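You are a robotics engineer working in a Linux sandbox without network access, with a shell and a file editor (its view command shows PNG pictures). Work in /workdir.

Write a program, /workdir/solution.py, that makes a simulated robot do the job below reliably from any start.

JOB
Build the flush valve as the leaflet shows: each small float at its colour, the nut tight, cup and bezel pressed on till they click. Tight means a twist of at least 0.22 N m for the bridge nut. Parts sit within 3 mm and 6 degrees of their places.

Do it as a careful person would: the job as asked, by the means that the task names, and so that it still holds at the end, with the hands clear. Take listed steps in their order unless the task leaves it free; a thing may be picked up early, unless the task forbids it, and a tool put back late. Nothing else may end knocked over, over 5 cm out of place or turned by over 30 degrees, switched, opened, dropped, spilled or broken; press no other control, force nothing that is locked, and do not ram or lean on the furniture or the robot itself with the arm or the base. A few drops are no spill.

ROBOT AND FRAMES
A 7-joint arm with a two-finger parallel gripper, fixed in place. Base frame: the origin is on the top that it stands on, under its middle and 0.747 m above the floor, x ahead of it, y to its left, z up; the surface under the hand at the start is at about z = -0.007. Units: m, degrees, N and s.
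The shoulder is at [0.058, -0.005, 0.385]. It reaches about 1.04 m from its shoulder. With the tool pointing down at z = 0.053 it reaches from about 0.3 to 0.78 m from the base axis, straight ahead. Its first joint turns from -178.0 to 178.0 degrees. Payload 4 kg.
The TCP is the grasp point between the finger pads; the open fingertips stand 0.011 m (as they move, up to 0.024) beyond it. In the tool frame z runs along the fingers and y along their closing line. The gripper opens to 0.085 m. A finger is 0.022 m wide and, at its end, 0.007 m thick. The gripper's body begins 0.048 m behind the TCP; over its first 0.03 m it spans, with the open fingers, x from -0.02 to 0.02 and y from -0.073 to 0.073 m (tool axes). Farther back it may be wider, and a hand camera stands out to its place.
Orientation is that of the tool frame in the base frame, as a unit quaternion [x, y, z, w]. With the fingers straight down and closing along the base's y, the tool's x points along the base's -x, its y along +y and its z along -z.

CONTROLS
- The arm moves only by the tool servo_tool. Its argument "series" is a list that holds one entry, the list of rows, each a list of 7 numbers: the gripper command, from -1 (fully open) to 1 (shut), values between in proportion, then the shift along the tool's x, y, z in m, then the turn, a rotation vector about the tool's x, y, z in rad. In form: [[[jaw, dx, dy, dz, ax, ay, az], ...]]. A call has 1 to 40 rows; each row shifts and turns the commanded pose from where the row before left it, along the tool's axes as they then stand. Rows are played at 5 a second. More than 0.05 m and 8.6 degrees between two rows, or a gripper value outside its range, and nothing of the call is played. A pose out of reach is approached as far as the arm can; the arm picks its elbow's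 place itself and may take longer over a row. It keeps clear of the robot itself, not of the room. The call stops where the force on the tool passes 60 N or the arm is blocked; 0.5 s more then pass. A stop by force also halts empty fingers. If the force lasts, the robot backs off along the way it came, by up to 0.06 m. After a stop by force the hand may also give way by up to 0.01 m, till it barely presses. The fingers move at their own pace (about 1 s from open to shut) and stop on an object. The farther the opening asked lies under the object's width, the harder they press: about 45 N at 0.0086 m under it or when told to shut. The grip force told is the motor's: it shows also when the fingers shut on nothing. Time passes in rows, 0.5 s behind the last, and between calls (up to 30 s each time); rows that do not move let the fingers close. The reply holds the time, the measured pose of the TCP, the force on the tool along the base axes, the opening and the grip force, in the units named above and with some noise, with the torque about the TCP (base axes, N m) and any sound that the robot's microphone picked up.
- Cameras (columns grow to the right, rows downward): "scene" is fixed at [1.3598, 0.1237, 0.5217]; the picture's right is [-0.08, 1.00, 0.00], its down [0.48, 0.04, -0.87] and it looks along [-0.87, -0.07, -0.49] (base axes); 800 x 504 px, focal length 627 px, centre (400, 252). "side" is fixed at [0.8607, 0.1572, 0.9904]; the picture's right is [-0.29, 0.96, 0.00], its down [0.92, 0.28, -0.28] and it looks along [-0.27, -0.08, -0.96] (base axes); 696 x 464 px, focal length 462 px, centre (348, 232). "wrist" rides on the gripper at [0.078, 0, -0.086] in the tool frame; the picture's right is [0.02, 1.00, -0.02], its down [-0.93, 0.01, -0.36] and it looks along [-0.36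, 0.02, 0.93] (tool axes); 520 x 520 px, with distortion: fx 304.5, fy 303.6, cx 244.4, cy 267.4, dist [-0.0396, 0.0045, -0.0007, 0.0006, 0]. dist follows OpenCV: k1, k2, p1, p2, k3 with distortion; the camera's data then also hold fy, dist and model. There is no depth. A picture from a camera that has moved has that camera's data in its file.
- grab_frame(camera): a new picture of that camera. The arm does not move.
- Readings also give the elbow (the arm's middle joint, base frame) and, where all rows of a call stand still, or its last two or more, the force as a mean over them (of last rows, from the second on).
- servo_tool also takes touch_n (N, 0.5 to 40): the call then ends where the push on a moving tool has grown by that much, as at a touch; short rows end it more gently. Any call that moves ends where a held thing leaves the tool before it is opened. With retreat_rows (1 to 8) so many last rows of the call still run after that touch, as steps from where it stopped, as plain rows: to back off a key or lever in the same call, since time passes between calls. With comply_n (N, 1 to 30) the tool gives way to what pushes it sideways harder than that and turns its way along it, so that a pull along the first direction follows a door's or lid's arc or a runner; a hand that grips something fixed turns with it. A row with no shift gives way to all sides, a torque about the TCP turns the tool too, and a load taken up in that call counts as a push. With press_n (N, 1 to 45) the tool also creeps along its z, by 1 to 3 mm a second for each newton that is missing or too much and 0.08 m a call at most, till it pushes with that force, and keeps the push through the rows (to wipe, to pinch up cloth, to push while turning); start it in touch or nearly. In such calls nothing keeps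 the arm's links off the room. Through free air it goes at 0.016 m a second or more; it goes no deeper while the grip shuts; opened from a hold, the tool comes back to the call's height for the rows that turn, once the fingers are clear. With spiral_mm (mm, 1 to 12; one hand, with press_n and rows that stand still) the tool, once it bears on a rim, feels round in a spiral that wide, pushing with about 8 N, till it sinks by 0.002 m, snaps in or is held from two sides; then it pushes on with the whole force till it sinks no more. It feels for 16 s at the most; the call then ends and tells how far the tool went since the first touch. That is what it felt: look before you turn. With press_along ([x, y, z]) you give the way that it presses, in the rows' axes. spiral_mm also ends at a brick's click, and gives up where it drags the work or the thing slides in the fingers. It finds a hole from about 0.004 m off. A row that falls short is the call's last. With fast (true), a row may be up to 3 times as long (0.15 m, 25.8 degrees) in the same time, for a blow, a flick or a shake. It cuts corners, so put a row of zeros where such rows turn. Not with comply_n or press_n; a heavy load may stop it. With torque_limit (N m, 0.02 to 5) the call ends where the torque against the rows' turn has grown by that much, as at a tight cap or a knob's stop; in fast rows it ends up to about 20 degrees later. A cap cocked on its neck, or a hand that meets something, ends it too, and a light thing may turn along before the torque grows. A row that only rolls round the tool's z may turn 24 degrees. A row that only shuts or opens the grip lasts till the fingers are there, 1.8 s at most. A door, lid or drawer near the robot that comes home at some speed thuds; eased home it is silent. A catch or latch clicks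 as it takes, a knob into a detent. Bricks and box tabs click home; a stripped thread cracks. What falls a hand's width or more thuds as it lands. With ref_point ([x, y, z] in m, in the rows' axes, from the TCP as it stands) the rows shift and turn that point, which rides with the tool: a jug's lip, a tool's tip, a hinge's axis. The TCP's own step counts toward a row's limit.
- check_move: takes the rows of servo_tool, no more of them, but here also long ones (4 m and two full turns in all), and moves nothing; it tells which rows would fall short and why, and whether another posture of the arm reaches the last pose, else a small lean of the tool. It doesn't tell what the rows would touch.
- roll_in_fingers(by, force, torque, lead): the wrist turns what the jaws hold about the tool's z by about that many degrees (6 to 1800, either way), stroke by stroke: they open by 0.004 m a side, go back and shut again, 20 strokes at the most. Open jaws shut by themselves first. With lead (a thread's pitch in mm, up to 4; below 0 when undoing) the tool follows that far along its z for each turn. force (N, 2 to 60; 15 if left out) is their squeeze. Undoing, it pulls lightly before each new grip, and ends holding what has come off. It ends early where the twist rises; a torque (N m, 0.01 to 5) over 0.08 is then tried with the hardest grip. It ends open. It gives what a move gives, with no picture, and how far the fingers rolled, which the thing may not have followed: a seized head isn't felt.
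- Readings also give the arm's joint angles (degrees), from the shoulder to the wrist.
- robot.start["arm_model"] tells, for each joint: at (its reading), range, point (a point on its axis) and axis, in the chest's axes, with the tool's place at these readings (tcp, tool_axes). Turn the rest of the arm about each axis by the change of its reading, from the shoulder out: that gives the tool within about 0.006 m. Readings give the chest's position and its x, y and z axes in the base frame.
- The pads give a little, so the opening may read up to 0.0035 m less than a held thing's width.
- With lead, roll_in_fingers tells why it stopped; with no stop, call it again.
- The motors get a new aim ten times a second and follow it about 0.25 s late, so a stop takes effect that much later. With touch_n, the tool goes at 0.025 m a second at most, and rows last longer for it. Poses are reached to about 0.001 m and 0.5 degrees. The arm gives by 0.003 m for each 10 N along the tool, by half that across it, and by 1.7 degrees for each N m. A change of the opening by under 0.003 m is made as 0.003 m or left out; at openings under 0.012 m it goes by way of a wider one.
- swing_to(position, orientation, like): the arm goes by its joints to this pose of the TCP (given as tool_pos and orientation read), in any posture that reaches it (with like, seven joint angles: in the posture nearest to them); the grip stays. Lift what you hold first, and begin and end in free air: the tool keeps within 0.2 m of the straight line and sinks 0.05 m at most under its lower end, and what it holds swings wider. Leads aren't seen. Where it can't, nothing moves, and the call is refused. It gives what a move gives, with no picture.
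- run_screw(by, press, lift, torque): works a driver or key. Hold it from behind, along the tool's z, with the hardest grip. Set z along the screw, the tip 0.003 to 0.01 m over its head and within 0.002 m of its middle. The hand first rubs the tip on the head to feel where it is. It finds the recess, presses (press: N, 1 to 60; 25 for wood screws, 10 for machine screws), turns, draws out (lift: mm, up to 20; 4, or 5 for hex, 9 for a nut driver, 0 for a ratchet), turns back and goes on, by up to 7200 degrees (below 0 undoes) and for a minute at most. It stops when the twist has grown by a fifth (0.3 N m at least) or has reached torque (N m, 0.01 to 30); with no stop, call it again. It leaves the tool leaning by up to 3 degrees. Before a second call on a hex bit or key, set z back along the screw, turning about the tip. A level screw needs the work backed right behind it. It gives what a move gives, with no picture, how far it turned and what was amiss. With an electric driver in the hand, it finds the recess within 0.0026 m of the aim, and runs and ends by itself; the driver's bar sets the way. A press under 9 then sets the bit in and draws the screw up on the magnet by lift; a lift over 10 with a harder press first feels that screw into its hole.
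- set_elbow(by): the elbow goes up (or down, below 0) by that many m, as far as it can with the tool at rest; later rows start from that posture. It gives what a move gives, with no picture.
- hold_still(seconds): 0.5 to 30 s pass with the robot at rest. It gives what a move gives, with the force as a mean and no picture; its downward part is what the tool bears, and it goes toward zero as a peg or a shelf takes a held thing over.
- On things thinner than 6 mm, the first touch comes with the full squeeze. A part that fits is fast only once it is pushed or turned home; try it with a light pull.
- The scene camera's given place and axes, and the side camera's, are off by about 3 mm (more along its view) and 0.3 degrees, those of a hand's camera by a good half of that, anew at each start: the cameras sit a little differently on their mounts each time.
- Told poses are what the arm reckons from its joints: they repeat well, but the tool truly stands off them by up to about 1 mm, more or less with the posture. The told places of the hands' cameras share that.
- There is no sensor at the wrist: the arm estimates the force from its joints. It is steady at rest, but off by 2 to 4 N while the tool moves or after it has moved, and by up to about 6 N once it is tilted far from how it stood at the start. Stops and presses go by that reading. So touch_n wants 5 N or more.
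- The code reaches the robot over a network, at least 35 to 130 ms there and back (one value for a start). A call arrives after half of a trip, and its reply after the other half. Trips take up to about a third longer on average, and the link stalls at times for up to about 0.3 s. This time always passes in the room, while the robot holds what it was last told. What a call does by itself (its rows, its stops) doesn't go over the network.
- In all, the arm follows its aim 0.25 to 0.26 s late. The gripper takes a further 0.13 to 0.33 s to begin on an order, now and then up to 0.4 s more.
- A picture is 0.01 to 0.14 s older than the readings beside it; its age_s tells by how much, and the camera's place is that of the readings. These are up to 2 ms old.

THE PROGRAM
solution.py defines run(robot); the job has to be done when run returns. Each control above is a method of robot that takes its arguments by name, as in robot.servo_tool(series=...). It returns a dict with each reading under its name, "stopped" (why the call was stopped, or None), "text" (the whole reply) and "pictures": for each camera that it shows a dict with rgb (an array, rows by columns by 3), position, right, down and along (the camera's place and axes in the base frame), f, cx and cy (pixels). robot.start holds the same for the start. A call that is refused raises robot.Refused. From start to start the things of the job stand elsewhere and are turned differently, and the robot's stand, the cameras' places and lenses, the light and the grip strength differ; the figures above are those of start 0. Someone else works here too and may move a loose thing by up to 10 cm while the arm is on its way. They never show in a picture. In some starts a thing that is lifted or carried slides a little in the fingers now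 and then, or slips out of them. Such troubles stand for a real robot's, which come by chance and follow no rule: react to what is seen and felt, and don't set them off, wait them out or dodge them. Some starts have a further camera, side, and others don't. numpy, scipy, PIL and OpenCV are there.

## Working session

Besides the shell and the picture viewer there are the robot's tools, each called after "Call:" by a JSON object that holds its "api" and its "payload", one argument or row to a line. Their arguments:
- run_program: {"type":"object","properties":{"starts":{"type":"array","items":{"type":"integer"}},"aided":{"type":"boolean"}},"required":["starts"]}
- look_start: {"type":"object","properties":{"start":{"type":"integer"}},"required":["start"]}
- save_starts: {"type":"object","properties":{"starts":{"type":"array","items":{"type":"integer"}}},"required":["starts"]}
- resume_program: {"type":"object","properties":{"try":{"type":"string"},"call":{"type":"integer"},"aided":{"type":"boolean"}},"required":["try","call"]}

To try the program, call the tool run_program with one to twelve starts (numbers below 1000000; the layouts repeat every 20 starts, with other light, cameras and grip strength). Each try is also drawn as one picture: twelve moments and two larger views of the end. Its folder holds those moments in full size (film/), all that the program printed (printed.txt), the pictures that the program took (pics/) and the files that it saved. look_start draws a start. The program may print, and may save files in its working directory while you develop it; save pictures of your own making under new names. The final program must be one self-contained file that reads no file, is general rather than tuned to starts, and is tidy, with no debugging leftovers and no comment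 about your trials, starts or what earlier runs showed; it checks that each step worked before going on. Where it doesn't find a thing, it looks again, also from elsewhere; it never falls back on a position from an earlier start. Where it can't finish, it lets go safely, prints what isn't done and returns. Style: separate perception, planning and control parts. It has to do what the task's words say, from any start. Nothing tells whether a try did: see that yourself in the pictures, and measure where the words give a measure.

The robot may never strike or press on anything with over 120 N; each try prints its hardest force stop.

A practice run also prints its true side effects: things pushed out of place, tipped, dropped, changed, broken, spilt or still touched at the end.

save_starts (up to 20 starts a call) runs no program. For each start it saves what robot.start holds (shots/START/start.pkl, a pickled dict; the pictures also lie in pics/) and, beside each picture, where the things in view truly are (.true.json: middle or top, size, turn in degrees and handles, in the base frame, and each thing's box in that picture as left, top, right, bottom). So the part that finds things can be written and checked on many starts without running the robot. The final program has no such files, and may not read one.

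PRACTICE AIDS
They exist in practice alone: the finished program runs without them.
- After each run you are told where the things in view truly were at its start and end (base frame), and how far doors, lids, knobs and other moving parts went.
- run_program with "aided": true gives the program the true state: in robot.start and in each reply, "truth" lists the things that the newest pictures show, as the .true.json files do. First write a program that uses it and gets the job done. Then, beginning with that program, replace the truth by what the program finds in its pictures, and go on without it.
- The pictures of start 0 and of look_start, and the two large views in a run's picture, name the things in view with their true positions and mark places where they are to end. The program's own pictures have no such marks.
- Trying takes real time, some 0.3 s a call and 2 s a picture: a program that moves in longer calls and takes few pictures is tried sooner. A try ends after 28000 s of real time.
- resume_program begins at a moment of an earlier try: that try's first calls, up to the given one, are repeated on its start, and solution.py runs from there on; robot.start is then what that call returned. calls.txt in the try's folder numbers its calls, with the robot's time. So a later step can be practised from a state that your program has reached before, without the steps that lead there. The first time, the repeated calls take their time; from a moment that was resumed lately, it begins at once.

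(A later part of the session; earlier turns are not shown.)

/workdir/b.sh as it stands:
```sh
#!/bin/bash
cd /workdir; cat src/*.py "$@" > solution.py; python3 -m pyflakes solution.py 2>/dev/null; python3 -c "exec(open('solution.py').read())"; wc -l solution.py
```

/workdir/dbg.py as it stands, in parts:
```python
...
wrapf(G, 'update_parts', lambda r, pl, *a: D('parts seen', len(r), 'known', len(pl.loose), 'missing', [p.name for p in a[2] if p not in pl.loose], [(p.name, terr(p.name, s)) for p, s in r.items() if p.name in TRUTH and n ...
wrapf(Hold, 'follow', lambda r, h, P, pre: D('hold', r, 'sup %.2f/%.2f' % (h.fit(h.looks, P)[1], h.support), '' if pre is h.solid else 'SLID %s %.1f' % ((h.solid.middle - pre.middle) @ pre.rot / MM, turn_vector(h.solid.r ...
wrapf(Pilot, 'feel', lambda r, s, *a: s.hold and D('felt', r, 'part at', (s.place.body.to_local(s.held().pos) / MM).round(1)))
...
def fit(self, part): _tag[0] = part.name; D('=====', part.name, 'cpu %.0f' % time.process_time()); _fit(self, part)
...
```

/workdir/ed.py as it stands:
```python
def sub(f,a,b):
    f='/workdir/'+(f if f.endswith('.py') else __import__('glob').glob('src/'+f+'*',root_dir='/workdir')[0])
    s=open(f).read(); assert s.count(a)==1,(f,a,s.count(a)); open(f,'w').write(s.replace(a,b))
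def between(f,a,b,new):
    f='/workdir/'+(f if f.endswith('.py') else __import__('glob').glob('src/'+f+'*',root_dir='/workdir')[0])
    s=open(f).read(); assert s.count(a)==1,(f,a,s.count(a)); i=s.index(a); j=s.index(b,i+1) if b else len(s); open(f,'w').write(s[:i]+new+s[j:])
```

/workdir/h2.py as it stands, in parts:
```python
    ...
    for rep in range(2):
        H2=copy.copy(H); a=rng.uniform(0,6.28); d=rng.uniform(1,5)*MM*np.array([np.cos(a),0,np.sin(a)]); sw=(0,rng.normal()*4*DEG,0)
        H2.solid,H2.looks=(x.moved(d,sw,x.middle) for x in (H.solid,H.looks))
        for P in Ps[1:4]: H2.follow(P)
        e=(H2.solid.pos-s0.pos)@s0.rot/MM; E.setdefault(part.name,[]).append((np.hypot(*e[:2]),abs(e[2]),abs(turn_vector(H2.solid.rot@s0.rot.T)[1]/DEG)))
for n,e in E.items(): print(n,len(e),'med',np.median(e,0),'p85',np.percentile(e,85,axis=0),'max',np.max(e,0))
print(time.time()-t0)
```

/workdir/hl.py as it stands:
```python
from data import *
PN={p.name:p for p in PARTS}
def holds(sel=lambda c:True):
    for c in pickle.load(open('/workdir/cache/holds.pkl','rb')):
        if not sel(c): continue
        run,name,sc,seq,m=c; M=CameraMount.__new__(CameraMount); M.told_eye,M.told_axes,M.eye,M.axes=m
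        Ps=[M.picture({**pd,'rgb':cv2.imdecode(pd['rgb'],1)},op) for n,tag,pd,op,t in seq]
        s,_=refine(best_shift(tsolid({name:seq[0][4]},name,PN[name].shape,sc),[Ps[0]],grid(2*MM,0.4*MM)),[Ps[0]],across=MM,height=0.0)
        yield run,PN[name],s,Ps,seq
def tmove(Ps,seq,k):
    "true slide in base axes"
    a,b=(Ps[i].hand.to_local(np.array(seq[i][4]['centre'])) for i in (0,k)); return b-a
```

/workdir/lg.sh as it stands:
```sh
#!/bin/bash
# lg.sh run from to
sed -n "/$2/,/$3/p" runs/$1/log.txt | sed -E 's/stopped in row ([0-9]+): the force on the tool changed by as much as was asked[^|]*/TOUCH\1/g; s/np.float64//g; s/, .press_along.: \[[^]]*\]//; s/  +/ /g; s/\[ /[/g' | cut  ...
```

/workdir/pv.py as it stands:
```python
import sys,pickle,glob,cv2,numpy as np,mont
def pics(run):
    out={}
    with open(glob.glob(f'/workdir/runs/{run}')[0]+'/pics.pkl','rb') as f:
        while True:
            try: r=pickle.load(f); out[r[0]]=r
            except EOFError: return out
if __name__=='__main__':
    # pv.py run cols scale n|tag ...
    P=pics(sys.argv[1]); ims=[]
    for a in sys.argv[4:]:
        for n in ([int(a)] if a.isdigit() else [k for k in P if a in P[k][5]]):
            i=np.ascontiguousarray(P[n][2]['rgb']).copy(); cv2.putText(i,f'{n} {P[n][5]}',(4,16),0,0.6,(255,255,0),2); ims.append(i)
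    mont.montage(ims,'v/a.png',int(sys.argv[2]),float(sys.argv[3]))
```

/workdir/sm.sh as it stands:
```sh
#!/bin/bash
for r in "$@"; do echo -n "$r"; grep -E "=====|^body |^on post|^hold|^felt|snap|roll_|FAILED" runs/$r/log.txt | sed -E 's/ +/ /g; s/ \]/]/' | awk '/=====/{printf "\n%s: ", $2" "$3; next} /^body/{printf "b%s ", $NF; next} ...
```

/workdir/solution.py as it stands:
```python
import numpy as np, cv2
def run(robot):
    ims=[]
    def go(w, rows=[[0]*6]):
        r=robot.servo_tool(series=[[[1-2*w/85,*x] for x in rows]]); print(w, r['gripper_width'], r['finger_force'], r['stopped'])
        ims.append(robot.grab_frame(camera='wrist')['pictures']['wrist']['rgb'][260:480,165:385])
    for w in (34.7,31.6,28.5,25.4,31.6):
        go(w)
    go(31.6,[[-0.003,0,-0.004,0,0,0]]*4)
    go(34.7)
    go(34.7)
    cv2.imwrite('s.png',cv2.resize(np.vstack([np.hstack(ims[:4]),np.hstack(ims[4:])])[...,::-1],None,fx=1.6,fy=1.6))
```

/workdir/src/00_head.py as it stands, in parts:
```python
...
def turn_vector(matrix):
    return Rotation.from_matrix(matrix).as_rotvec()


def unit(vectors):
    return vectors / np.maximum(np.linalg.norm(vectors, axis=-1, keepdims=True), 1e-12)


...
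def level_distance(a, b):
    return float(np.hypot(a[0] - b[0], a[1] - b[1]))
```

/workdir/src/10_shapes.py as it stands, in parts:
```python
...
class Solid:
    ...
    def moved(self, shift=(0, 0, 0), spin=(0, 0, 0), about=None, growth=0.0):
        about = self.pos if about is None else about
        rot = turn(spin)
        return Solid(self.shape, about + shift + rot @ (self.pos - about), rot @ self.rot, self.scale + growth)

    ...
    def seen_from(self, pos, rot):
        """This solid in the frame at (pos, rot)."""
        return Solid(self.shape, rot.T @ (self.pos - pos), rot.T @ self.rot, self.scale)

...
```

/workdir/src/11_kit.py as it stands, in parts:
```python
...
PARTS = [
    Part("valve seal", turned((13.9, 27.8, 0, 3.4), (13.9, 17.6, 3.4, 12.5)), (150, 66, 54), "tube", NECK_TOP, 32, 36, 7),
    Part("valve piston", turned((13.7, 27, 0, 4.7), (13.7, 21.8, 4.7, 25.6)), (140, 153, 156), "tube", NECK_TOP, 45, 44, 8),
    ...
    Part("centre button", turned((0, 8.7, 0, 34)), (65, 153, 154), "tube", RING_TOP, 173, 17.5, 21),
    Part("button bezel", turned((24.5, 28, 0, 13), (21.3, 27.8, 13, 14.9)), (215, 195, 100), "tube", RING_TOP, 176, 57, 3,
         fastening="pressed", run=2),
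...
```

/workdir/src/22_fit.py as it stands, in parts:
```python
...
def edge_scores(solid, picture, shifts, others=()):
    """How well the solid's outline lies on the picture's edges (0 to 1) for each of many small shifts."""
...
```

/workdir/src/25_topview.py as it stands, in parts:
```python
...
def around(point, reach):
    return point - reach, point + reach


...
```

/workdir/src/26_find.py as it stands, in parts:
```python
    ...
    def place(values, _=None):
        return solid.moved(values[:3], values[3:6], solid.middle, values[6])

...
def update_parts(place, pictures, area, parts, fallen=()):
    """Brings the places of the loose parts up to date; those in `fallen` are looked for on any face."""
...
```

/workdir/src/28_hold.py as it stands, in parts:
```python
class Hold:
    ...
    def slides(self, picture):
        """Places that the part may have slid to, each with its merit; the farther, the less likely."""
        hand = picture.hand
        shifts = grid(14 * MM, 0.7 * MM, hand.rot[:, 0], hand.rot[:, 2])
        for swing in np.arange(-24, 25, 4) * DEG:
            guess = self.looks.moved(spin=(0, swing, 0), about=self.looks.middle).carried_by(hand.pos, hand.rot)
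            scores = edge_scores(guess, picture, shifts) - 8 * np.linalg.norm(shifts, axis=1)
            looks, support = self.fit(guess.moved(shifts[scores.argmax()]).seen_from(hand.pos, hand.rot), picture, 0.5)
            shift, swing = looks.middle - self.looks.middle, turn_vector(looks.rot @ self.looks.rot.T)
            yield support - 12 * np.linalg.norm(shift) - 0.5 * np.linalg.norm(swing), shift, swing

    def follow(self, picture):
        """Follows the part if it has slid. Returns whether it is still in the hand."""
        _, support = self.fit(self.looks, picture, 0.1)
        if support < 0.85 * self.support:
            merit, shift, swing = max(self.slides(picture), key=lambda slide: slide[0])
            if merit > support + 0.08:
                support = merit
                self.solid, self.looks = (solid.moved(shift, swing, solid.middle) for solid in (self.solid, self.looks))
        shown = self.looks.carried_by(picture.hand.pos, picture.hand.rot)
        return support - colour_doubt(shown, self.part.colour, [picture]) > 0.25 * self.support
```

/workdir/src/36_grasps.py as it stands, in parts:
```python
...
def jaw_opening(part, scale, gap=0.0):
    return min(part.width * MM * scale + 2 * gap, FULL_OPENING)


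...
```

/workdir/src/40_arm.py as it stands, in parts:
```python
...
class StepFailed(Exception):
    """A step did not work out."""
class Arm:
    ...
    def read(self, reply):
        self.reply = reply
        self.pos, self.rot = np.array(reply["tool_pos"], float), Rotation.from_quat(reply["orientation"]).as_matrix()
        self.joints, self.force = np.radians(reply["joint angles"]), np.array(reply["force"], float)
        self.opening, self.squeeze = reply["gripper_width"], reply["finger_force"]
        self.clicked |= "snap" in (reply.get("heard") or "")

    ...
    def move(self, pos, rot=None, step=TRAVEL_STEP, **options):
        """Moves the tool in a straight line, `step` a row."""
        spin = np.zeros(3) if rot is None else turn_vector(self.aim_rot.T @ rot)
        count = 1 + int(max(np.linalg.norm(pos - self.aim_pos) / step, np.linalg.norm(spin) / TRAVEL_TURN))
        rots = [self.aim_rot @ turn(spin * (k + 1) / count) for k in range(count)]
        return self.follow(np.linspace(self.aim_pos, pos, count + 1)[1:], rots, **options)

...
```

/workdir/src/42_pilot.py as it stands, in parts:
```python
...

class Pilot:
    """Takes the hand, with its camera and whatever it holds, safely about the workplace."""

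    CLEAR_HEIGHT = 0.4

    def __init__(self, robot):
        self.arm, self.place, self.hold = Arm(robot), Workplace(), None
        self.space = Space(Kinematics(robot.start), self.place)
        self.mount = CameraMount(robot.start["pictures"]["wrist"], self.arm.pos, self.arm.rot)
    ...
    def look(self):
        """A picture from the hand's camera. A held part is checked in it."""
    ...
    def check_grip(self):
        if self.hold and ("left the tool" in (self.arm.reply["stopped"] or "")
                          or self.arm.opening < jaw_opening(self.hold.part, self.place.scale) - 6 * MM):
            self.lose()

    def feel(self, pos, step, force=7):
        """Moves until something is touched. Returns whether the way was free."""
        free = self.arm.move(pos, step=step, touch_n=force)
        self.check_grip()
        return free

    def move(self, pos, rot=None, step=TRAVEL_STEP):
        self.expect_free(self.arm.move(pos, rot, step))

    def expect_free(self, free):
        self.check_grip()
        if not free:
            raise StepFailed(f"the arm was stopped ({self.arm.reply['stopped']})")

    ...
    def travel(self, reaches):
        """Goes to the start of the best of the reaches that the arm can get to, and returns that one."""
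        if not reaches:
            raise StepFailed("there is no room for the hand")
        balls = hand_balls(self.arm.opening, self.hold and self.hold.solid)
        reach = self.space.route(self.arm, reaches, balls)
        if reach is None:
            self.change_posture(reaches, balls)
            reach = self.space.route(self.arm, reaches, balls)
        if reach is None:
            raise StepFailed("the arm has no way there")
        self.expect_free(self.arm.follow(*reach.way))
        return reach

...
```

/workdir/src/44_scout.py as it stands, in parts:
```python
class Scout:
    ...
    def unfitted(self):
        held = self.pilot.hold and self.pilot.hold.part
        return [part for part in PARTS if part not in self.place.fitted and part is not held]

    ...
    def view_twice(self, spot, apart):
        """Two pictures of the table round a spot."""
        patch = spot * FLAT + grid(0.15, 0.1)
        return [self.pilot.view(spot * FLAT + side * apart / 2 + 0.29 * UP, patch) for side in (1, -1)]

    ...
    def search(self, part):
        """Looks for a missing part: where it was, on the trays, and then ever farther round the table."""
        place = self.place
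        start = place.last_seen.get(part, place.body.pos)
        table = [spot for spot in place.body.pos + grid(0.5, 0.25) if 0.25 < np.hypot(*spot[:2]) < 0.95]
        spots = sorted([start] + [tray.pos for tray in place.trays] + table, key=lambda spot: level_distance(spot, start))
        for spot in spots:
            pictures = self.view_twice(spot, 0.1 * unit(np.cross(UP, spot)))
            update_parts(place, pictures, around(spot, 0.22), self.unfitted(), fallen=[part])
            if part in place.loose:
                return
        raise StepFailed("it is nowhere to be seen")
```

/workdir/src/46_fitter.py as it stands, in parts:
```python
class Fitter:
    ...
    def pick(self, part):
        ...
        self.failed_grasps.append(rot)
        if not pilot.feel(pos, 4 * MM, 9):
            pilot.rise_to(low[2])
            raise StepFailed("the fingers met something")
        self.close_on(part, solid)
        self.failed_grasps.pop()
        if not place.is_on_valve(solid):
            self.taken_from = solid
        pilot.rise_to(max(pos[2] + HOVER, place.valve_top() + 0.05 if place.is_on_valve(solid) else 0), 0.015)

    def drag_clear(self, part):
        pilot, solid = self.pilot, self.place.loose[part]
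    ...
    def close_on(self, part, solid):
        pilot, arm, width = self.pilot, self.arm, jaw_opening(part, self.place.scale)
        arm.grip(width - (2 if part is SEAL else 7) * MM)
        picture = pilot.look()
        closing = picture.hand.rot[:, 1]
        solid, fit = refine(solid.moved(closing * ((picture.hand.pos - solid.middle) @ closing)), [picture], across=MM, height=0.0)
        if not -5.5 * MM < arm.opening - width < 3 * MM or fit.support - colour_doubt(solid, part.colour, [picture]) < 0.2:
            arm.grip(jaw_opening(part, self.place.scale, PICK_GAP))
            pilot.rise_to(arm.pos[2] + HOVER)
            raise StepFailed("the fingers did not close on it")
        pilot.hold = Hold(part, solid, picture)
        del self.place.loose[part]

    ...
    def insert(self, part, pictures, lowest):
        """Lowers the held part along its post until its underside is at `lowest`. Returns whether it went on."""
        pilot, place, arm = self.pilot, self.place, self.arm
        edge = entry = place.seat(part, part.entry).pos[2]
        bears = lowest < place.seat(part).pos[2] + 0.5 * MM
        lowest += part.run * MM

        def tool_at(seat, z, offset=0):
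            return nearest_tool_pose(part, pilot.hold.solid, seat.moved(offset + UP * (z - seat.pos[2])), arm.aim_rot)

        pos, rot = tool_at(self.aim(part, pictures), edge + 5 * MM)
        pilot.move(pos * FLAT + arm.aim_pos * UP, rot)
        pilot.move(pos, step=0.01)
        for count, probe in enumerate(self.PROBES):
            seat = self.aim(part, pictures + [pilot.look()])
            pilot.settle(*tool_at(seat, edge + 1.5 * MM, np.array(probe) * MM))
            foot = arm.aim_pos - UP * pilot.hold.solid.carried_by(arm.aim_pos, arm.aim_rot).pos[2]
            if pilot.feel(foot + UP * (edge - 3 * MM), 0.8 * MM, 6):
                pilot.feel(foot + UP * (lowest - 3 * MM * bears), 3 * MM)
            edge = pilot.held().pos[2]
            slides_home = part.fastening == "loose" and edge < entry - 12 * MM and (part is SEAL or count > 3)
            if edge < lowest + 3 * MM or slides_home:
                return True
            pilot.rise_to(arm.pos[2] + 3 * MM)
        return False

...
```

```bash
cd /workdir && python3 - <<'E'
from ed import *
between('28','            scores = edge_scores','    def follow','''            scores = edge_scores(guess, picture, shifts) - 8 * np.linalg.norm(shifts, axis=1)
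            for start in {scores.argmax(), len(shifts) // 2}:
                looks, support = self.fit(guess.moved(shifts[start]).seen_from(hand.pos, hand.rot), picture, 0.5)
                shift = looks.middle - self.looks.middle
                merit = support - 20 * np.linalg.norm(shift) - 0.4 * np.sqrt(abs(swing))
                yield merit, shift, turn_vector(looks.rot @ self.looks.rot.T)

''')
E
sed -i 's/rng.normal()\*4\*DEG/rng.normal()*(6*rep)*DEG/; s/E.setdefault(part.name,/E.setdefault((rep,part.name),/; s/in E.items()/in sorted(E.items())/' h2.py
python3 h2.py 0 > /tmp/a & python3 h2.py 1 > /tmp/b; wait; cat /tmp/a /tmp/b | sed -E 's/ +/ /g'
```

```text
009_start0 long float stop 146 sight True [-0. 0. 0.1] -0.1 true [ 0. 0.5 -0.7] 1 sup 0.64->0.68 / 0.73
009_start0 long float stop 157 over l True [-1.5 0. 0.8] -16.0 true [-2. 0.3 -2.6] 22 sup 0.31->0.73 / 0.73
010_start10 valve seal 19 sight True [0.1 0. 0.7] -0.3 true [-0.4 -0.5 -0.2] 1 sup 0.59->0.77 / 0.73
010_start10 valve piston 49 sight True [ 0.6 0. -0.8] -0.5 true [-0.2 0.5 0.3] 0 sup 0.71->0.88 / 0.93
010_start11 valve seal 19 sight True [0.1 0. 0.3] 0.2 true [-1.2 0.4 0.5] 0 sup 0.51->0.60 / 0.63
010_start11 button cup 278 sight True [-3.7 -0. 1. ] 0.1 true [-4.3 -0.8 -0.1] 1 sup 0.34->0.77 / 0.71
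010_start11 ring button 317 sight True [-1.6 0. 0.2] 0.2 true [-1.6 0.8 -0.3] 2 sup 0.45->0.80 / 0.83
010_start12 valve seal 21 sight True [ 1.2 -0. 0.6] -0.0 true [ 0.4 -0.5 0.8] 0 sup 0.26->0.37 / 0.41
010_start12 valve piston 54 sight True [ 0. 0. -1.2] 0.2 true [ 0. -0.1 0. ] 0 sup 0.43->0.62 / 0.77
010_start12 main float 77 sight True [-0.7 0. -0.5] 0.2 true [-0.3 0.1 -0.1] 0 sup 0.25->0.85 / 0.85
010_start12 button cup 274 sight True [ 0.4 0. -0.2] -0.6 true [-0. 0.3 0.6] 2 sup 0.39->0.56 / 0.73
010_start12 centre button 358 over c True [-0.1 0. -0.2] 0.3 true [0.2 0.9 0.2] 1 sup 0.53->0.85 / 0.94
010_start14 full flush float 166 sight True [-1.2 -0. -1.9] 0.5 true [-0. -0.5 -2.8] 1 sup 0.13->0.85 / 0.87
010_start15 valve seal 21 sight True [0.7 0. 0.1] -0.3 true [0.3 0.1 0.5] 1 sup 0.56->0.81 / 0.78
010_start15 valve piston 47 sight True [-0.1 -0. -0.7] 0.0 true [-0.7 -0.2 0.1] 1 sup 0.49->0.79 / 0.71
010_start15 centre button 340 sight True [-1.5 -0. 1.3] 0.1 true [-1.5 -0.1 1.6] 0 sup 0.53->0.88 / 0.78
010_start15 button bezel 371 sight True [ 0.4 -0. -0.4] -4.1 true [-0.7 0.4 0.3] 0 sup 0.57->0.81 / 0.89
013_start1 valve seal 35 put va True [0. 0. 0.4] -0.0 true [-1.1 -0.2 0.5] 0 sup 0.64->0.77 / 0.81
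013_start1 short float stop 136 insert True [-1.6 0. 2.7] -0.1 true [0.3 1. 0. ] 1 sup 0.54->0.79 / 0.78
013_start16 short float stop 134 put sh True [-0.7 -0. -0.1] 0.3 true [-0.6 -0.7 -0.7] 1 sup 0.52->0.89 / 0.82
014_start2 button bezel 454 put bu True [-0.3 -0. 0.1] 0.1 true [-0.2 -0.6 -0.8] 0 sup 0.52->0.63 / 0.84
014_start2 button bezel 456 put bu True [ 0.4 -0. -0.2] -0.2 true [-1. 0.3 -0.2] 0 sup 0.50->0.72 / 0.84
014_start3 valve seal 35 put va False [0. 0. 0.] 0.0 true [128.4 -62.3 339.2] 0 sup 0.04->0.04 / 0.53
014_start3 valve seal 70 put va False [0. 0. 0.] 0.0 true [-49.5 253.3 199.1] 180 sup 0.16->0.15 / 0.58
014_start4 valve bridge 263 put va True [ 3.5 -0. 0. ] 7.6 true [1.9 0.1 3.1] 7 sup 0.10->0.58 / 0.83
014_start4 button bezel 478 put bu True [-0.5 -0. 0.2] 0.2 true [-0.7 -0.3 -0.3] 0 sup 0.62->0.69 / 0.79
014_start5 short float stop 123 put sh True [-0.1 -0. 0.7] -0.1 true [-0.8 0.9 0.5] 0 sup 0.48->0.72 / 0.70
014_start5 button bezel 453 put bu True [-0.6 0. -0. ] 0.2 true [ 0.1 0.2 -0.1] 0 sup 0.61->0.72 / 0.85
41.1577091217041
(0, 'bridge nut') 11 med [0.3 0.4 0.3] p85 [0.6 0.7 0.4] max [0.9 1.1 0.5]
(0, 'button bezel') 4 med [0.4 0.7 0.2] p85 [0.5 0.9 0.3] max [0.5 0.9 0.3]
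(0, 'button cup') 8 med [0.2 0.4 0.2] p85 [0.4 0.4 0.3] max [0.6 0.7 0.3]
(0, 'centre button') 6 med [0.2 1.3 0.1] p85 [0.4 2.1 0.2] max [0.5 2.4 0.2]
(0, 'full flush float') 12 med [0.1 0.5 0.1] p85 [0.4 0.9 0.1] max [0.6 1.4 0.2]
(0, 'half flush float') 13 med [0.3 0.8 0.1] p85 [0.6 1.5 0.2] max [0.6 2.6 0.2]
(0, 'long float stop') 12 med [0.2 0.9 0. ] p85 [0.3 2.2 0.1] max [0.6 4.3 0.1]
(0, 'main float') 12 med [0.2 0.2 0.1] p85 [0.3 1. 0.4] max [0.4 1.1 0.5]
(0, 'ring button') 9 med [0.3 1.2 0.1] p85 [0.6 1.5 0.2] max [0.7 2.7 0.2]
(0, 'short float stop') 10 med [0.3 1.3 0.1] p85 [0.9 4.9 0.2] max [2.2 5.6 0.2]
(0, 'valve bridge') 11 med [0.1 0.2 0.1] p85 [0.6 0.4 0.2] max [1. 0.6 0.2]
(0, 'valve piston') 10 med [0.1 0.3 0.2] p85 [0.3 0.8 0.4] max [0.4 1.2 0.4]
(0, 'valve seal') 8 med [0.2 0.5 0.1] p85 [0.3 0.8 0.3] max [0.5 1.6 3.9]
(1, 'bridge nut') 11 med [0.7 0.7 1.4] p85 [1. 1.1 1.5] max [1.2 1.3 1.9]
(1, 'button bezel') 4 med [0.3 0.4 0.7] p85 [0.6 0.7 1.1] max [0.9 0.7 1.2]
(1, 'button cup') 8 med [0.6 0.8 1.5] p85 [2. 1.4 2.4] max [2.1 1.8 4.9]
(1, 'centre button') 6 med [3. 1.7 4.5] p85 [4.2 2.2 6.7] max [5. 3.5 8. ]
(1, 'full flush float') 12 med [0.3 0.6 1.3] p85 [1.5 0.9 3.2] max [3.5 2.2 7.7]
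(1, 'half flush float') 13 med [0.6 0.9 1.9] p85 [4. 1.6 7.2] max [ 5.6 4.1 11.7]
(1, 'long float stop') 12 med [4.6 1.2 6.3] p85 [7. 2.3 9.3] max [ 8.9 3.2 11.6]
(1, 'main float') 12 med [1.1 0.3 1.6] p85 [2.3 1.2 3.4] max [3.9 1.5 6.1]
(1, 'ring button') 9 med [0.5 0.6 1.2] p85 [1. 1.7 2. ] max [1.3 2.3 4. ]
(1, 'short float stop') 10 med [0.8 0.9 2.1] p85 [1.7 1.8 6.2] max [2.1 2. 6.6]
(1, 'valve bridge') 11 med [0.2 0.3 0.3] p85 [0.9 0.8 0.8] max [2.4 1.8 1.3]
(1, 'valve piston') 10 med [0.2 0.5 0.7] p85 [0.4 0.7 1.1] max [0.4 0.9 1.4]
(1, 'valve seal') 8 med [0.2 0.5 1.6] p85 [0.2 1. 2.2] max [0.4 1.3 3.9]
184.69393157958984
```

```bash
cd /workdir && python3 - <<'E'
from ed import *
sub('46','(2 if part is SEAL else 7)','(4.5 if part is SEAL else 7)')
sub('11','NECK_TOP, 32, 36, 7)','NECK_TOP, 32, 36, 5.5)')
sub('11','(215, 195, 100), "tube", RING_TOP','(215, 195, 100), "tube", CUP_TOP')
sub('46','''        pilot.move(pos, step=0.01)
''','''        if not pilot.feel(pos, 4 * MM):
            return False
''')
sub('46','''if place.is_on_valve(solid) else 0), 0.015)
''','''if place.is_on_valve(solid) else 0), 0.015)
        pilot.look()
''')
sub('46','''        for count, probe in enumerate(self.PROBES):
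            seat = self.aim(part, pictures + [pilot.look()])
''','''        axis = pilot.hold.solid.axis
        for count, probe in enumerate(self.PROBES):
            seat = self.aim(part, pictures + [pilot.look()])
            if pilot.hold.solid.axis @ axis < np.cos(10 * DEG):
                break
''')
sub('42','''        self.expect_free(self.arm.move(pos, rot, step))
''','''        """A straight move through free air. The robot halts where empty fingertips come off a rim; that is no fault."""
        free = self.arm.move(pos, rot, step)
        if self.hold is None and self.arm.let_go:
            free = self.arm.move(pos, rot, step)
        self.expect_free(free)
''')
sub('42','''        if self.hold and ("left the tool" in (self.arm.reply["stopped"] or "")
                          or self.arm.opening < jaw_opening(self.hold.part, self.place.scale) - 6 * MM):''','''        if self.hold and (self.arm.let_go or self.arm.opening < jaw_opening(self.hold.part, self.place.scale) - 6 * MM):''')
sub('40','''        self.clicked |=''','''        self.let_go = "left the tool" in (reply.get("stopped") or "")
        self.clicked |=''')
between('44','''        spots = sorted([start] +''','''        raise StepFailed("it is nowhere''','''        trays, table = (sorted(spots, key=lambda spot: level_distance(spot, start))
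                        for spots in ([tray.pos for tray in place.trays], table))
        for spot in [start] + trays + table:
            with suppress(NoWay):
                pictures = self.view_twice(spot, 0.1 * unit(np.cross(UP, spot)))
                update_parts(place, pictures, around(spot, 0.22), self.unfitted(), fallen=[part])
            if part in place.loose:
                return
''')
sub('42','''class Pilot:''','''class NoWay(StepFailed):
    """The hand can't get to where it is wanted."""


class Pilot:''')
sub('42','StepFailed("there is no room','NoWay("there is no room')
sub('42','StepFailed("the arm has no way','NoWay("the arm has no way')
sub('dbg.py','h.fit(h.looks, P)[1]','h.fit(h.looks, P, 0.1)[1]')
E
./b.sh dbg.py; sed -i "s/| sed 's\/0\\\\.\/.\/g'/| sed -E 's\/([^0-9])0\\\\.\/\\\\1.\/g'/" sm.sh; tail -c 80 sm.sh
```

```text
1972 solution.py
s(%s %s) ", $(i+1), $(i-3), $(i-1)}' | sed -E 's/([^0-9])0\./\1./g'; echo; done
```

Call:
{"api": "run_program", "payload": {
  "starts": [3,6,7,8],
  "aided": true
}}

```text
start 3: the program ran to its end; ended at 866 s after 505 calls; force stops 0; side effects: none; picture: runs/016_start3/film.png
truly, at the start (base frame, m): flush valve body middle [0.4, 0.458, 0.085], turned 97.0 degrees; valve seal middle [0.645, 0.591, 0.01], turned -176.0 degrees; valve piston middle [0.567, 0.573, 0.016], turned 63.0 degrees; main float middle [0.669, 0.493, 0.023], turned -37.0 degrees; long float stop middle [0.076, 0.566, 0.026], turned -124.0 degrees; half flush float middle [0.576, 0.398, 0.017], turned -72.0 degrees; short float stop middle [0.519, 0.481, 0.013], turned -49.0 degrees; full flush float middle [0.65, 0.427, 0.017], turned 122.0 degrees; valve bridge middle [0.128, 0.37, 0.008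], turned -159.0 degrees; ring button middle [0.099, 0.514, 0.016], turned 45.0 degrees; centre button middle [0.58, 0.465, 0.02], turned 178.0 degrees; bridge nut middle [0.133, 0.456, 0.01], turned -18.0 degrees; button cup middle [0.066, 0.409, 0.018], turned -89.0 degrees; button bezel middle [0.011, 0.485, 0.011], turned 155.0 degrees; flush valve leaflet middle [0.4, 0.159, 0.132], turned 177.0 degrees; spray bottle middle [0.762, -0.193, 0.244], turned -167.0 degrees
truly, at the end (base frame, m): flush valve body middle [0.4, 0.458, 0.085], turned 97.0 degrees; valve seal middle [0.4, 0.457, 0.038], turned 175.0 degrees; valve piston middle [0.399, 0.457, 0.058], turned 112.0 degrees; main float middle [0.399, 0.459, 0.092], turned 1.0 degrees; long float stop middle [0.405, 0.408, 0.055], turned -145.0 degrees; half flush float middle [0.405, 0.408, 0.093], turned -35.0 degrees; short float stop middle [0.394, 0.509, 0.042], turned 57.0 degrees; full flush float middle [0.393, 0.508, 0.066], turned -159.0 degrees; valve bridge middle [0.399, 0.459, 0.128], turned -83.0 degrees; ring button middle [0.4, 0.458, 0.188], turned 7.0 degrees; centre button middle [0.4, 0.458, 0.192], turned -147.0 degrees; bridge nut middle [0.4, 0.458, 0.14], turned 69.0 degrees; button cup middle [0.4, 0.458, 0.174], turned 173.0 degrees; button bezel middle [0.4, 0.458, 0.184], turned 56.0 degrees; flush valve leaflet middle [0.4, 0.159, 0.132], turned 177.0 degrees
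truly, parts that move: clothes peg jaw turns from 0 (shut) to 21 (open) degrees: -0 at the start, -0 to -0 on the way, -0 at the end
The flush valve is built.

start 6: the program ran to its end; ended at 903 s after 508 calls; force stops 0; side effects: none; picture: runs/016_start6/film.png
truly, at the start (base frame, m): flush valve body middle [0.503, -0.335, 0.075], turned -131.0 degrees; valve seal middle [0.601, -0.649, 0.001], turned 89.0 degrees; valve piston middle [0.576, -0.557, 0.007], turned 116.0 degrees; main float middle [0.435, -0.003, 0.014], turned -55.0 degrees; long float stop middle [0.58, -0.124, 0.017], turned 130.0 degrees; half flush float middle [0.4, -0.529, 0.008], turned -102.0 degrees; short float stop middle [0.503, -0.519, 0.004], turned -46.0 degrees; full flush float middle [0.398, -0.632, 0.008], turned 168.0 degrees; valve bridge middle [0.36, -0.05, -0.001], turned 78.0 degrees; ring button middle [0.526, -0.108, 0.007], turned 51.0 degrees; centre button middle [0.5, -0.574, 0.011], turned 49.0 degrees; bridge nut middle [0.424, -0.106, 0.001], turned -44.0 degrees; button cup middle [0.482, -0.646, 0.009], turned -87.0 degrees; button bezel middle [0.537, -0.011, 0.002], turned -32.0 degrees; flush valve leaflet middle [0.153, -0.363, 0.123], turned 95.0 degrees; float tray middle [0.507, -0.599, -0.004], turned 89.0 degrees
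truly, at the end (base frame, m): flush valve body middle [0.503, -0.335, 0.075], turned -131.0 degrees; valve seal middle [0.504, -0.335, 0.029], turned 54.0 degrees; valve piston middle [0.504, -0.335, 0.049], turned -116.0 degrees; main float middle [0.504, -0.335, 0.082], turned 59.0 degrees; long float stop middle [0.537, -0.297, 0.046], turned 59.0 degrees; half flush float middle [0.536, -0.297, 0.083], turned -113.0 degrees; short float stop middle [0.47, -0.374, 0.033], turned 79.0 degrees; full flush float middle [0.47, -0.374, 0.057], turned -128.0 degrees; valve bridge middle [0.504, -0.336, 0.118], turned -131.0 degrees; ring button middle [0.503, -0.335, 0.178], turned 95.0 degrees; centre button middle [0.503, -0.335, 0.182], turned 26.0 degrees; bridge nut middle [0.503, -0.335, 0.13], turned 41.0 degrees; button cup middle [0.503, -0.335, 0.164], turned -24.0 degrees; button bezel middle [0.503, -0.335, 0.174], turned -87.0 degrees; flush valve leaflet middle [0.153, -0.363, 0.123], turned 95.0 degrees
The flush valve is built.

start 7: the program ran to its end; ended at 943 s after 315 calls; force stops 0; side effects: none; picture: runs/016_start7/film.png
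truly, at the start (base frame, m): flush valve body middle [0.41, 0.316, 0.072], turned -116.0 degrees; valve seal middle [0.518, -0.009, 0.003], turned 84.0 degrees; valve piston middle [0.453, -0.002, 0.009], turned 104.0 degrees; main float middle [0.512, 0.116, 0.015], turned 36.0 degrees; long float stop middle [0.547, 0.526, 0.018], turned 164.0 degrees; half flush float middle [0.36, 0.028, 0.01], turned 132.0 degrees; short float stop middle [0.437, 0.124, 0.006], turned 113.0 degrees; full flush float middle [0.371, 0.12, 0.01], turned -8.0 degrees; valve bridge middle [0.368, 0.611, 0.001], turned -112.0 degrees; ring button middle [0.471, 0.523, 0.009], turned -145.0 degrees; centre button middle [0.405, 0.075, 0.013], turned 52.0 degrees; bridge nut middle [0.412, 0.516, 0.003], turned -106.0 degrees; button cup middle [0.453, 0.618, 0.011], turned 16.0 degrees; button bezel middle [0.54, 0.601, 0.004], turned -91.0 degrees; flush valve leaflet middle [0.175, 0.385, 0.125], turned 92.0 degrees; button tray middle [0.468, 0.581, -0.002], turned 70.0 degrees
truly, at the end (base frame, m): flush valve body middle [0.41, 0.316, 0.072], turned -116.0 degrees; valve seal middle [0.41, 0.316, 0.029], turned 156.0 degrees; valve piston middle [0.453, -0.002, 0.009], turned 104.0 degrees; main float middle [0.512, 0.116, 0.015], turned 36.0 degrees; long float stop middle [0.547, 0.526, 0.018], turned 164.0 degrees; half flush float middle [0.36, 0.028, 0.01], turned 132.0 degrees; short float stop middle [0.437, 0.124, 0.006], turned 113.0 degrees; full flush float middle [0.371, 0.12, 0.01], turned -8.0 degrees; valve bridge middle [0.368, 0.611, 0.001], turned -112.0 degrees; ring button middle [0.471, 0.523, 0.009], turned -145.0 degrees; centre button middle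 [0.405, 0.075, 0.013], turned 52.0 degrees; bridge nut middle [0.412, 0.516, 0.003], turned -106.0 degrees; button cup middle [0.453, 0.618, 0.011], turned 16.0 degrees; button bezel middle [0.54, 0.601, 0.004], turned -91.0 degrees; flush valve leaflet middle [0.175, 0.385, 0.125], turned 92.0 degrees; clothes peg jaw middle [-0.27, 0.658, 0.109], turned to -0.0 degrees (shut 0.0, open 21.0)
truly, parts that move: welcome box left front ear turns from 90 (shut) to 0 (open) degrees: -0 at the start, -0 to -0 on the way, -0 at the end; clothes peg jaw turns from 0 (shut) to 21 (open) degrees: -0 at the start, -0 to -0 on the way, -0 at the end
valve seal: it is above its seat #57; trying again
valve seal: the fingers did not close on it #68; trying again
valve seal: the fingers did not close on it #79; trying again
valve seal: it is no longer where it was #82; trying again
valve seal: it is nowhere to be seen #143; trying again
valve seal: it is nowhere to be seen #203; trying again
valve seal: it is nowhere to be seen #263; trying again
valve seal: there is no room for the hand #314; trying again
valve seal: there is no room for the hand #314; trying again
Stopped: there is no room for the hand #314. Not done: valve seal, valve piston, main float, short float stop, long float stop, full flush float, half flush float, valve bridge, bridge nut, button cup, ring button, centre button, button bezel.

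start 8: the program ran to its end; ended at 103 s after 37 calls; force stops 0; side effects: none; picture: runs/016_start8/film.png
truly, at the start (base frame, m): flush valve body middle [0.488, -0.003, 0.075], turned -145.0 degrees; valve seal middle [0.76, -0.152, 0.001], turned 124.0 degrees; valve piston middle [0.718, -0.06, 0.007], turned -127.0 degrees; main float middle [0.262, 0.259, 0.014], turned 61.0 degrees; long float stop middle [0.406, 0.306, 0.017], turned 40.0 degrees; half flush float middle [0.554, -0.195, 0.008], turned -9.0 degrees; short float stop middle [0.64, -0.098, 0.004], turned 3.0 degrees; full flush float middle [0.621, -0.245, 0.008], turned 136.0 degrees; valve bridge middle [0.293, 0.154, -0.001], turned -34.0 degrees; ring button middle [0.404, 0.261, 0.007], turned -1.0 degrees; centre button middle [0.639, -0.15, 0.011], turned -151.0 degrees; bridge nut middle [0.359, 0.2, 0.001], turned 114.0 degrees; button cup middle [0.66, -0.195, 0.009], turned 4.0 degrees; button bezel middle [0.351, 0.321, 0.002], turned -44.0 degrees; flush valve leaflet middle [0.32, -0.251, 0.123], turned 138.0 degrees; float tray middle [0.658, -0.16, -0.004], turned 124.0 degrees
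truly, at the end (base frame, m): flush valve body middle [0.565, 0.03, 0.075], turned -145.0 degrees; valve seal middle [0.772, -0.099, 0.008], turned -41.0 degrees; valve piston middle [0.717, -0.059, 0.007], turned -128.0 degrees; main float middle [0.262, 0.259, 0.014], turned 61.0 degrees; long float stop middle [0.406, 0.306, 0.017], turned 40.0 degrees; half flush float middle [0.554, -0.195, 0.008], turned -9.0 degrees; short float stop middle [0.64, -0.098, 0.004], turned 3.0 degrees; full flush float middle [0.621, -0.245, 0.008], turned 136.0 degrees; valve bridge middle [0.293, 0.154, -0.001], turned -34.0 degrees; ring button middle [0.404, 0.261, 0.007], turned -1.0 degrees; centre button middle [0.639, -0.15, 0.011], turned -151.0 degrees; bridge nut middle [0.359, 0.2, 0.001], turned 114.0 degrees; button cup middle [0.66, -0.195, 0.009], turned 4.0 degrees; button bezel middle [0.351, 0.321, 0.002], turned -44.0 degrees; flush valve leaflet middle [0.32, -0.251, 0.123], turned 138.0 degrees; float tray middle [0.658, -0.16, -0.004], turned 124.0 degrees
valve seal: it slipped out of the fingers #31; trying again
HEARD thud 33
valve seal: there is no room for the hand #36; trying again
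valve seal: there is no room for the hand #36; trying again
valve seal: there is no room for the hand #36; trying again
valve seal: there is no room for the hand #36; trying again
valve seal: there is no room for the hand #36; trying again
valve seal: there is no room for the hand #36; trying again
valve seal: there is no room for the hand #36; trying again
valve seal: there is no room for the hand #36; trying again
Stopped: there is no room for the hand #36. Not done: valve seal, valve piston, main float, short float stop, long float stop, full flush float, half flush float, valve bridge, bridge nut, button cup, ring button, centre button, button bezel.
```

```bash
cd /workdir && ./sm.sh 016_start3 016_start6 | grep -E "seal|bezel|cup"; ./lg.sh 016_start7 "#46 " "#69 " 170 | grep -v "servo p" | sed 's/; the comm.*//'; ./lg.sh 016_start8 "=====" "#37" 170;  python3 pv.py 016_start8 4 0.7 "valve seal"; cp v/a.png v/b.png;  python3 pv.py 016_start7 4 0.7 "withdraw" "view_post"; python3 -c "
import cv2,numpy as np
cv2.imwrite('v/a.png',np.vstack([cv2.imread('v/b.png'),cv2.imread('v/a.png')]))"
```

```text
valve seal: h.51/.44 h.50/.44 b.90 h.50/.44 b.83 b.86 [T 172.8] h.49/.44 b.83 [T 164.9] [F 111.7] b.90 b.89 P.75(-.26] .1) 
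button cup: h.72/.74 h.81/.74 b.83 h.81/.74 b.87 b.85 [T 172.6] h.79/.74 b.85 [T 165.5] [T 156.6] b.85 b.84 P.80(.15] .3) b.71 SNAP press_n=15 b.79 b.82 P.69(-.57] .3) 
button bezel: h.74/.80 h.75/.80SLID b.91 h.74/.80 b.82 b.86 [T 190.4] h.79/.80 b.86 [T 186.3] [F 185.7] h.78/.80 b.90 [T 183.4] [T 175.8] b.93 b.89 P.63(-.86] .0) b.63 SNAP press_n=15 b.84 b.84 P.76(-1.23] .3) 
valve seal: h.30/.56 h.58/.56SLID b.81 h.53/.56 b.85 b.84 [T 173.6] h.55/.56 b.86 [T 165.4] [F 153.5] b.92 b.93 P.72(-.47] .0) 
button cup: h.79/.79 h.79/.79 b.65 h.80/.79 b.70 b.67 [T 172.6] h.75/.79 b.67 [T 164.9] [T 157.1] b.77 b.82 P.86(.2] .3) b.79 SNAP press_n=25 b.76 b.81 P.80(-.57] .3) 
button bezel: h.79/.89 h.77/.89SLID b.70 h.80/.89 b.82 b.81 [T 190.7] h.71/.89 b.79 [T 183.] [T 175.] b.71 b.78 P.76(-.53] .0) b.84 SNAP press_n=25 b.73 b.80 P.75(-.96] .1) 
 #46 hold_ seconds=2 p [408. 306.3 135.7] e [0. 0. 0.] F [1.8 1.6 0.2] Mz 0.03 w 28.1/0 
FAILED it slipped out of the fingers
 #51 picture withdraw valve seal t=115
 #53 picture withdraw valve seal t=117
body 1 [-0.02 -0.11 -0.05] [-0.07 -0.03 0.01 -0. ] sup 0.78
body 2 [-0.41 0.09 -0.46] [-0.02 -0.06 -0. -0. ] sup 0.78
on post valve seal [0.48 0.06 75.5 ] lean 14.2 sup 0.75 TRUE d[0.4 1.3 74.5] tilt 15
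travel n=91 cost 0.6 tilt -10 gap 0 q [12. 46. -60. 98. 54. 67. 59.]
 #55 picture view_post valve seal t=122
travel n=89 cost 0.7 tilt -10 gap 0 q [22. 38. -23. 91. 5. 57. -74.]
 #57 picture view_post valve seal t=129
body 2 [0.74 0.49 0.35] [-0.13 0.02 0.01 0. ] sup 0.73
on post valve seal [-0.76 0.37 81.1 ] lean 4.0 sup 0.52 TRUE d[-0.3 0.8 74.5] tilt 15
FAILED it is above its seat
travel n=382 cost 8.7 tilt 42 gap 6 q [74. 39. 8. 109. 52. 49. -136.]
 #60 picture pick valve seal t=135
parts seen 5 known 13 missing [] [('valve seal', 'TRUE d[0.9 0.2 -6.6] tilt 15')]
bodyinview 0.66 sup 0.52 shown 148
 #62 picture pick valve seal t=137
parts seen 3 known 13 missing [] [('valve seal', 'TRUE d[1.2 0.2 -6.6] tilt 15')]
bodyinview 0.65 sup 0.61 shown 183
 #64 servo touch_n=9 p [400.1 321.2 135.7] e [-0.2 0.9 -0.1] F [1. 0.8 1.3] Mz 0.04 w 46.1/0 
 #66 picture close_on valve seal t=141
FAILED the fingers did not close on it
===== valve seal cpu 19
 #21 servo p [752.3 -152.1 105.3] e [0.5 0.2 0.1] F [-1.1 0.4 -2.3] Mz -0.05 w 85.3/0 
travel n=204 cost 4.3 tilt 38 gap 6 q [-28. 59. -19. 90. -32. -4. 57.]
 #22 servo p [752.3 -152. 105.4] e [0.5 0.3 0.2] F [-1.1 0.6 -2.3] Mz -0.07 w 48.4/0 
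 #23 picture pick valve seal t=73
parts seen 1 known 13 missing [] []
 #24 servo p [752.7 -152.1 37.8] e [0.9 0.2 0.7] F [1. -0.2 -1.6] Mz -0.06 w 48.4/0 
 #25 picture pick valve seal t=75
parts seen 1 known 13 missing [] []
 #26 servo p [752.7 -151.6 37.9] e [0.7 0.6 0.8] F [0.5 -0.8 -1.6] Mz 0.04 w 48.4/0 
 #27 servo touch_n=9 p [752.9 -152. 24.7] e [0.9 0.2 0.1] F [-0.4 0.2 -1.4] Mz -0.07 w 48.4/0 
 #28 servo p [753.1 -152.5 26.4] e [0. 0. 0.] F [0.7 -0.2 -0.3] Mz 0.06 w 33.6/4 
 #29 picture close_on valve seal t=80
 #30 servo p [752.7 -151.8 103.4] e [0. 0. 0.] F [-0.9 0.1 -1.5] Mz -0.07 w 32.5/3 stopped in row 7: the held thing left the tool; the commanded pose is now the measured 
 #31 hold_ seconds=2 p [752.6 -151.6 103.3] e [-0.1 0.2 -0.1] F [-0.9 0.2 -1.5] Mz -0.09 w 32.5/2 
FAILED it slipped out of the fingers
 #32 servo p [743.2 -65.3 181.1] e [-0.5 -0.4 -0.9] F [0.3 -1.4 -0.5] Mz 0.1 w 31.9/2 
travel n=52 cost 0.7 tilt 20 gap 0 q [26. 67. 60. 62. -42. 61. -38.]
 #33 servo p [743.4 -65.3 182. ] e [-0.3 -0.4 0. ] F [0.1 -1.2 -1.1] Mz 0.21 w 85.3/0 thud
 #34 picture search valve seal t=90
 #35 servo p [711.4 -226.8 181.4] e [-0.9 -0.4 -0.6] F [1.5 1.8 -1.2] Mz 0.08 w 85.3/0 
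travel n=54 cost 0.7 tilt 20 gap 0 q [-18. 56. 20. 63. -41. 57. 79.]
 #36 picture search valve seal t=94
parts seen 6 known 13 missing [] []
FAILED there is no room for the hand
FAILED there is no room for the hand
FAILED there is no room for the hand
FAILED there is no room for the hand
FAILED there is no room for the hand
FAILED there is no room for the hand
FAILED there is no room for the hand
FAILED there is no room for the hand
FAILED there is no room for the hand
 #37 servo p [523.2 -167.9 398.7] e [0. 0. 0.] F [0.3 2.1 -0.4] Mz -0.18 w 85.3/0 
```

View /workdir/v/a.png

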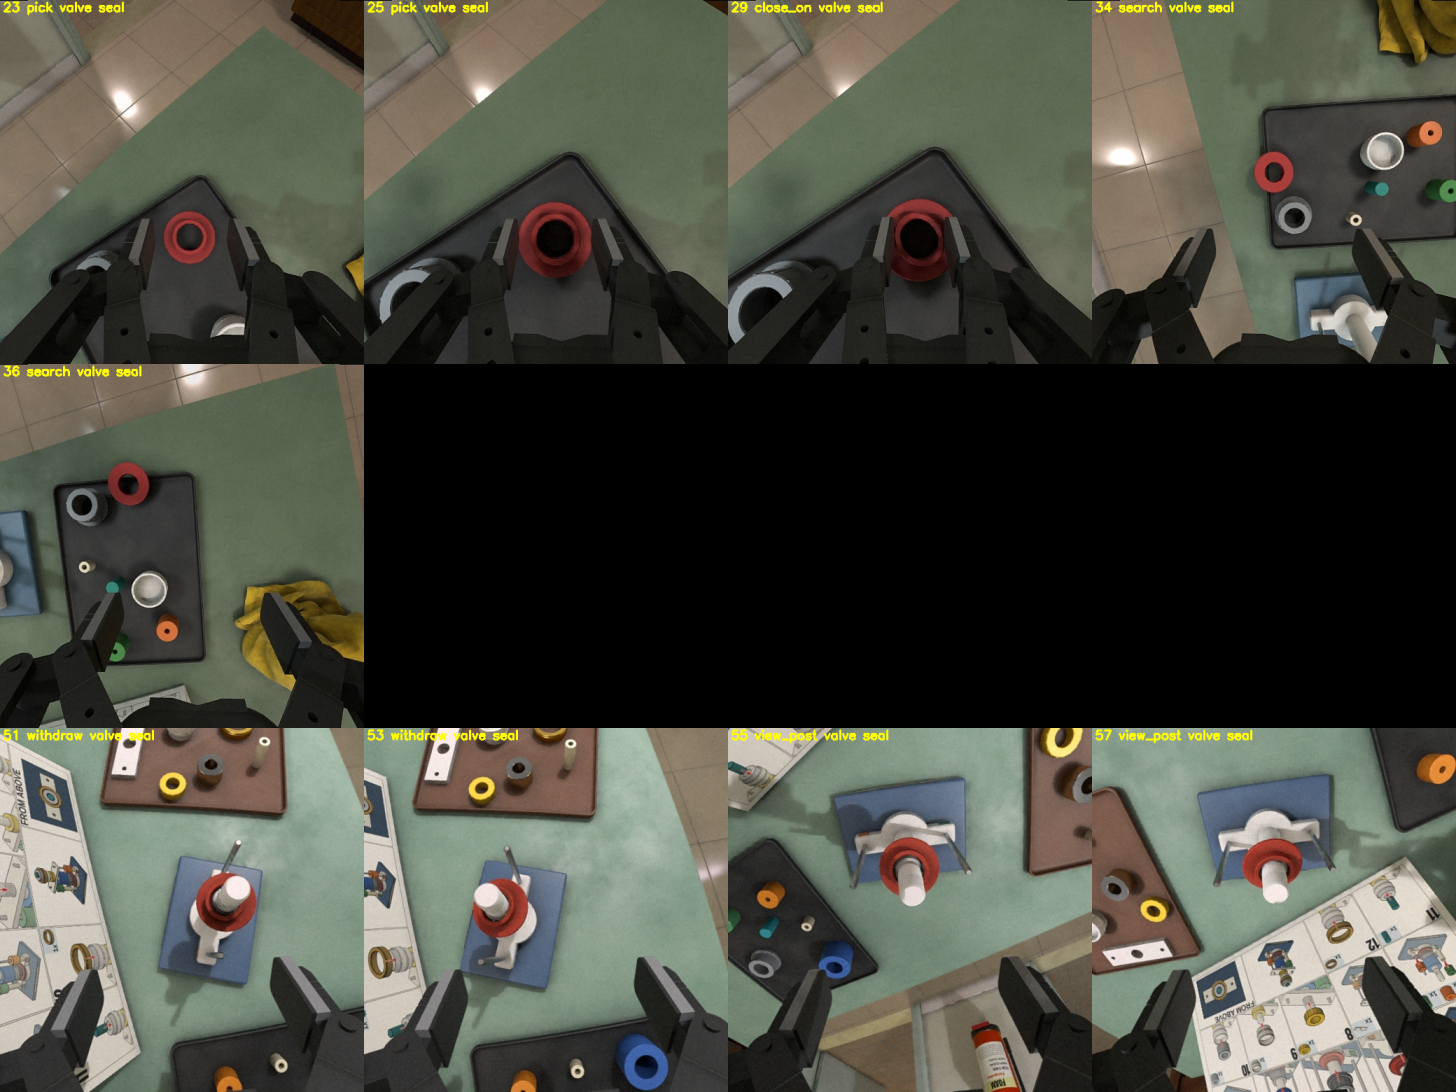

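```bash
cd /workdir; cat > solution.py <<'E'
import numpy as np, cv2
def run(robot):
    ims=[]
    def go(w, rows=[[0]*6], **k):
        r=robot.servo_tool(series=[[[1-2*w/85,*x] for x in rows]], **k); print(w, r['tool_pos'], r['gripper_width'], r['finger_force'], r['force'], (r['stopped'] or '')[:60])
        ims.append(robot.grab_frame(camera='wrist')['pictures']['wrist']['rgb'][230:470,150:390])
    go(31)
    s,c=np.sin(np.radians(38)),np.cos(np.radians(38))
    down=lambda d,n:[[-s*d/n,0,c*d/n,0,0,0]]*n
    go(31,down(0.076,20),touch_n=6)
    go(66)
    go(66,down(0.014,10),touch_n=6)
    go(66,down(-0.003,2))
    for w in (54,51,48): go(w)
    go(48,down(-0.03,4))
    go(45)
    cv2.imwrite('s.png',cv2.resize(np.vstack([np.hstack(ims[:5]),np.hstack(ims[5:])])[...,::-1],None,fx=1.3,fy=1.3))
E
```

```text
(no output)
```

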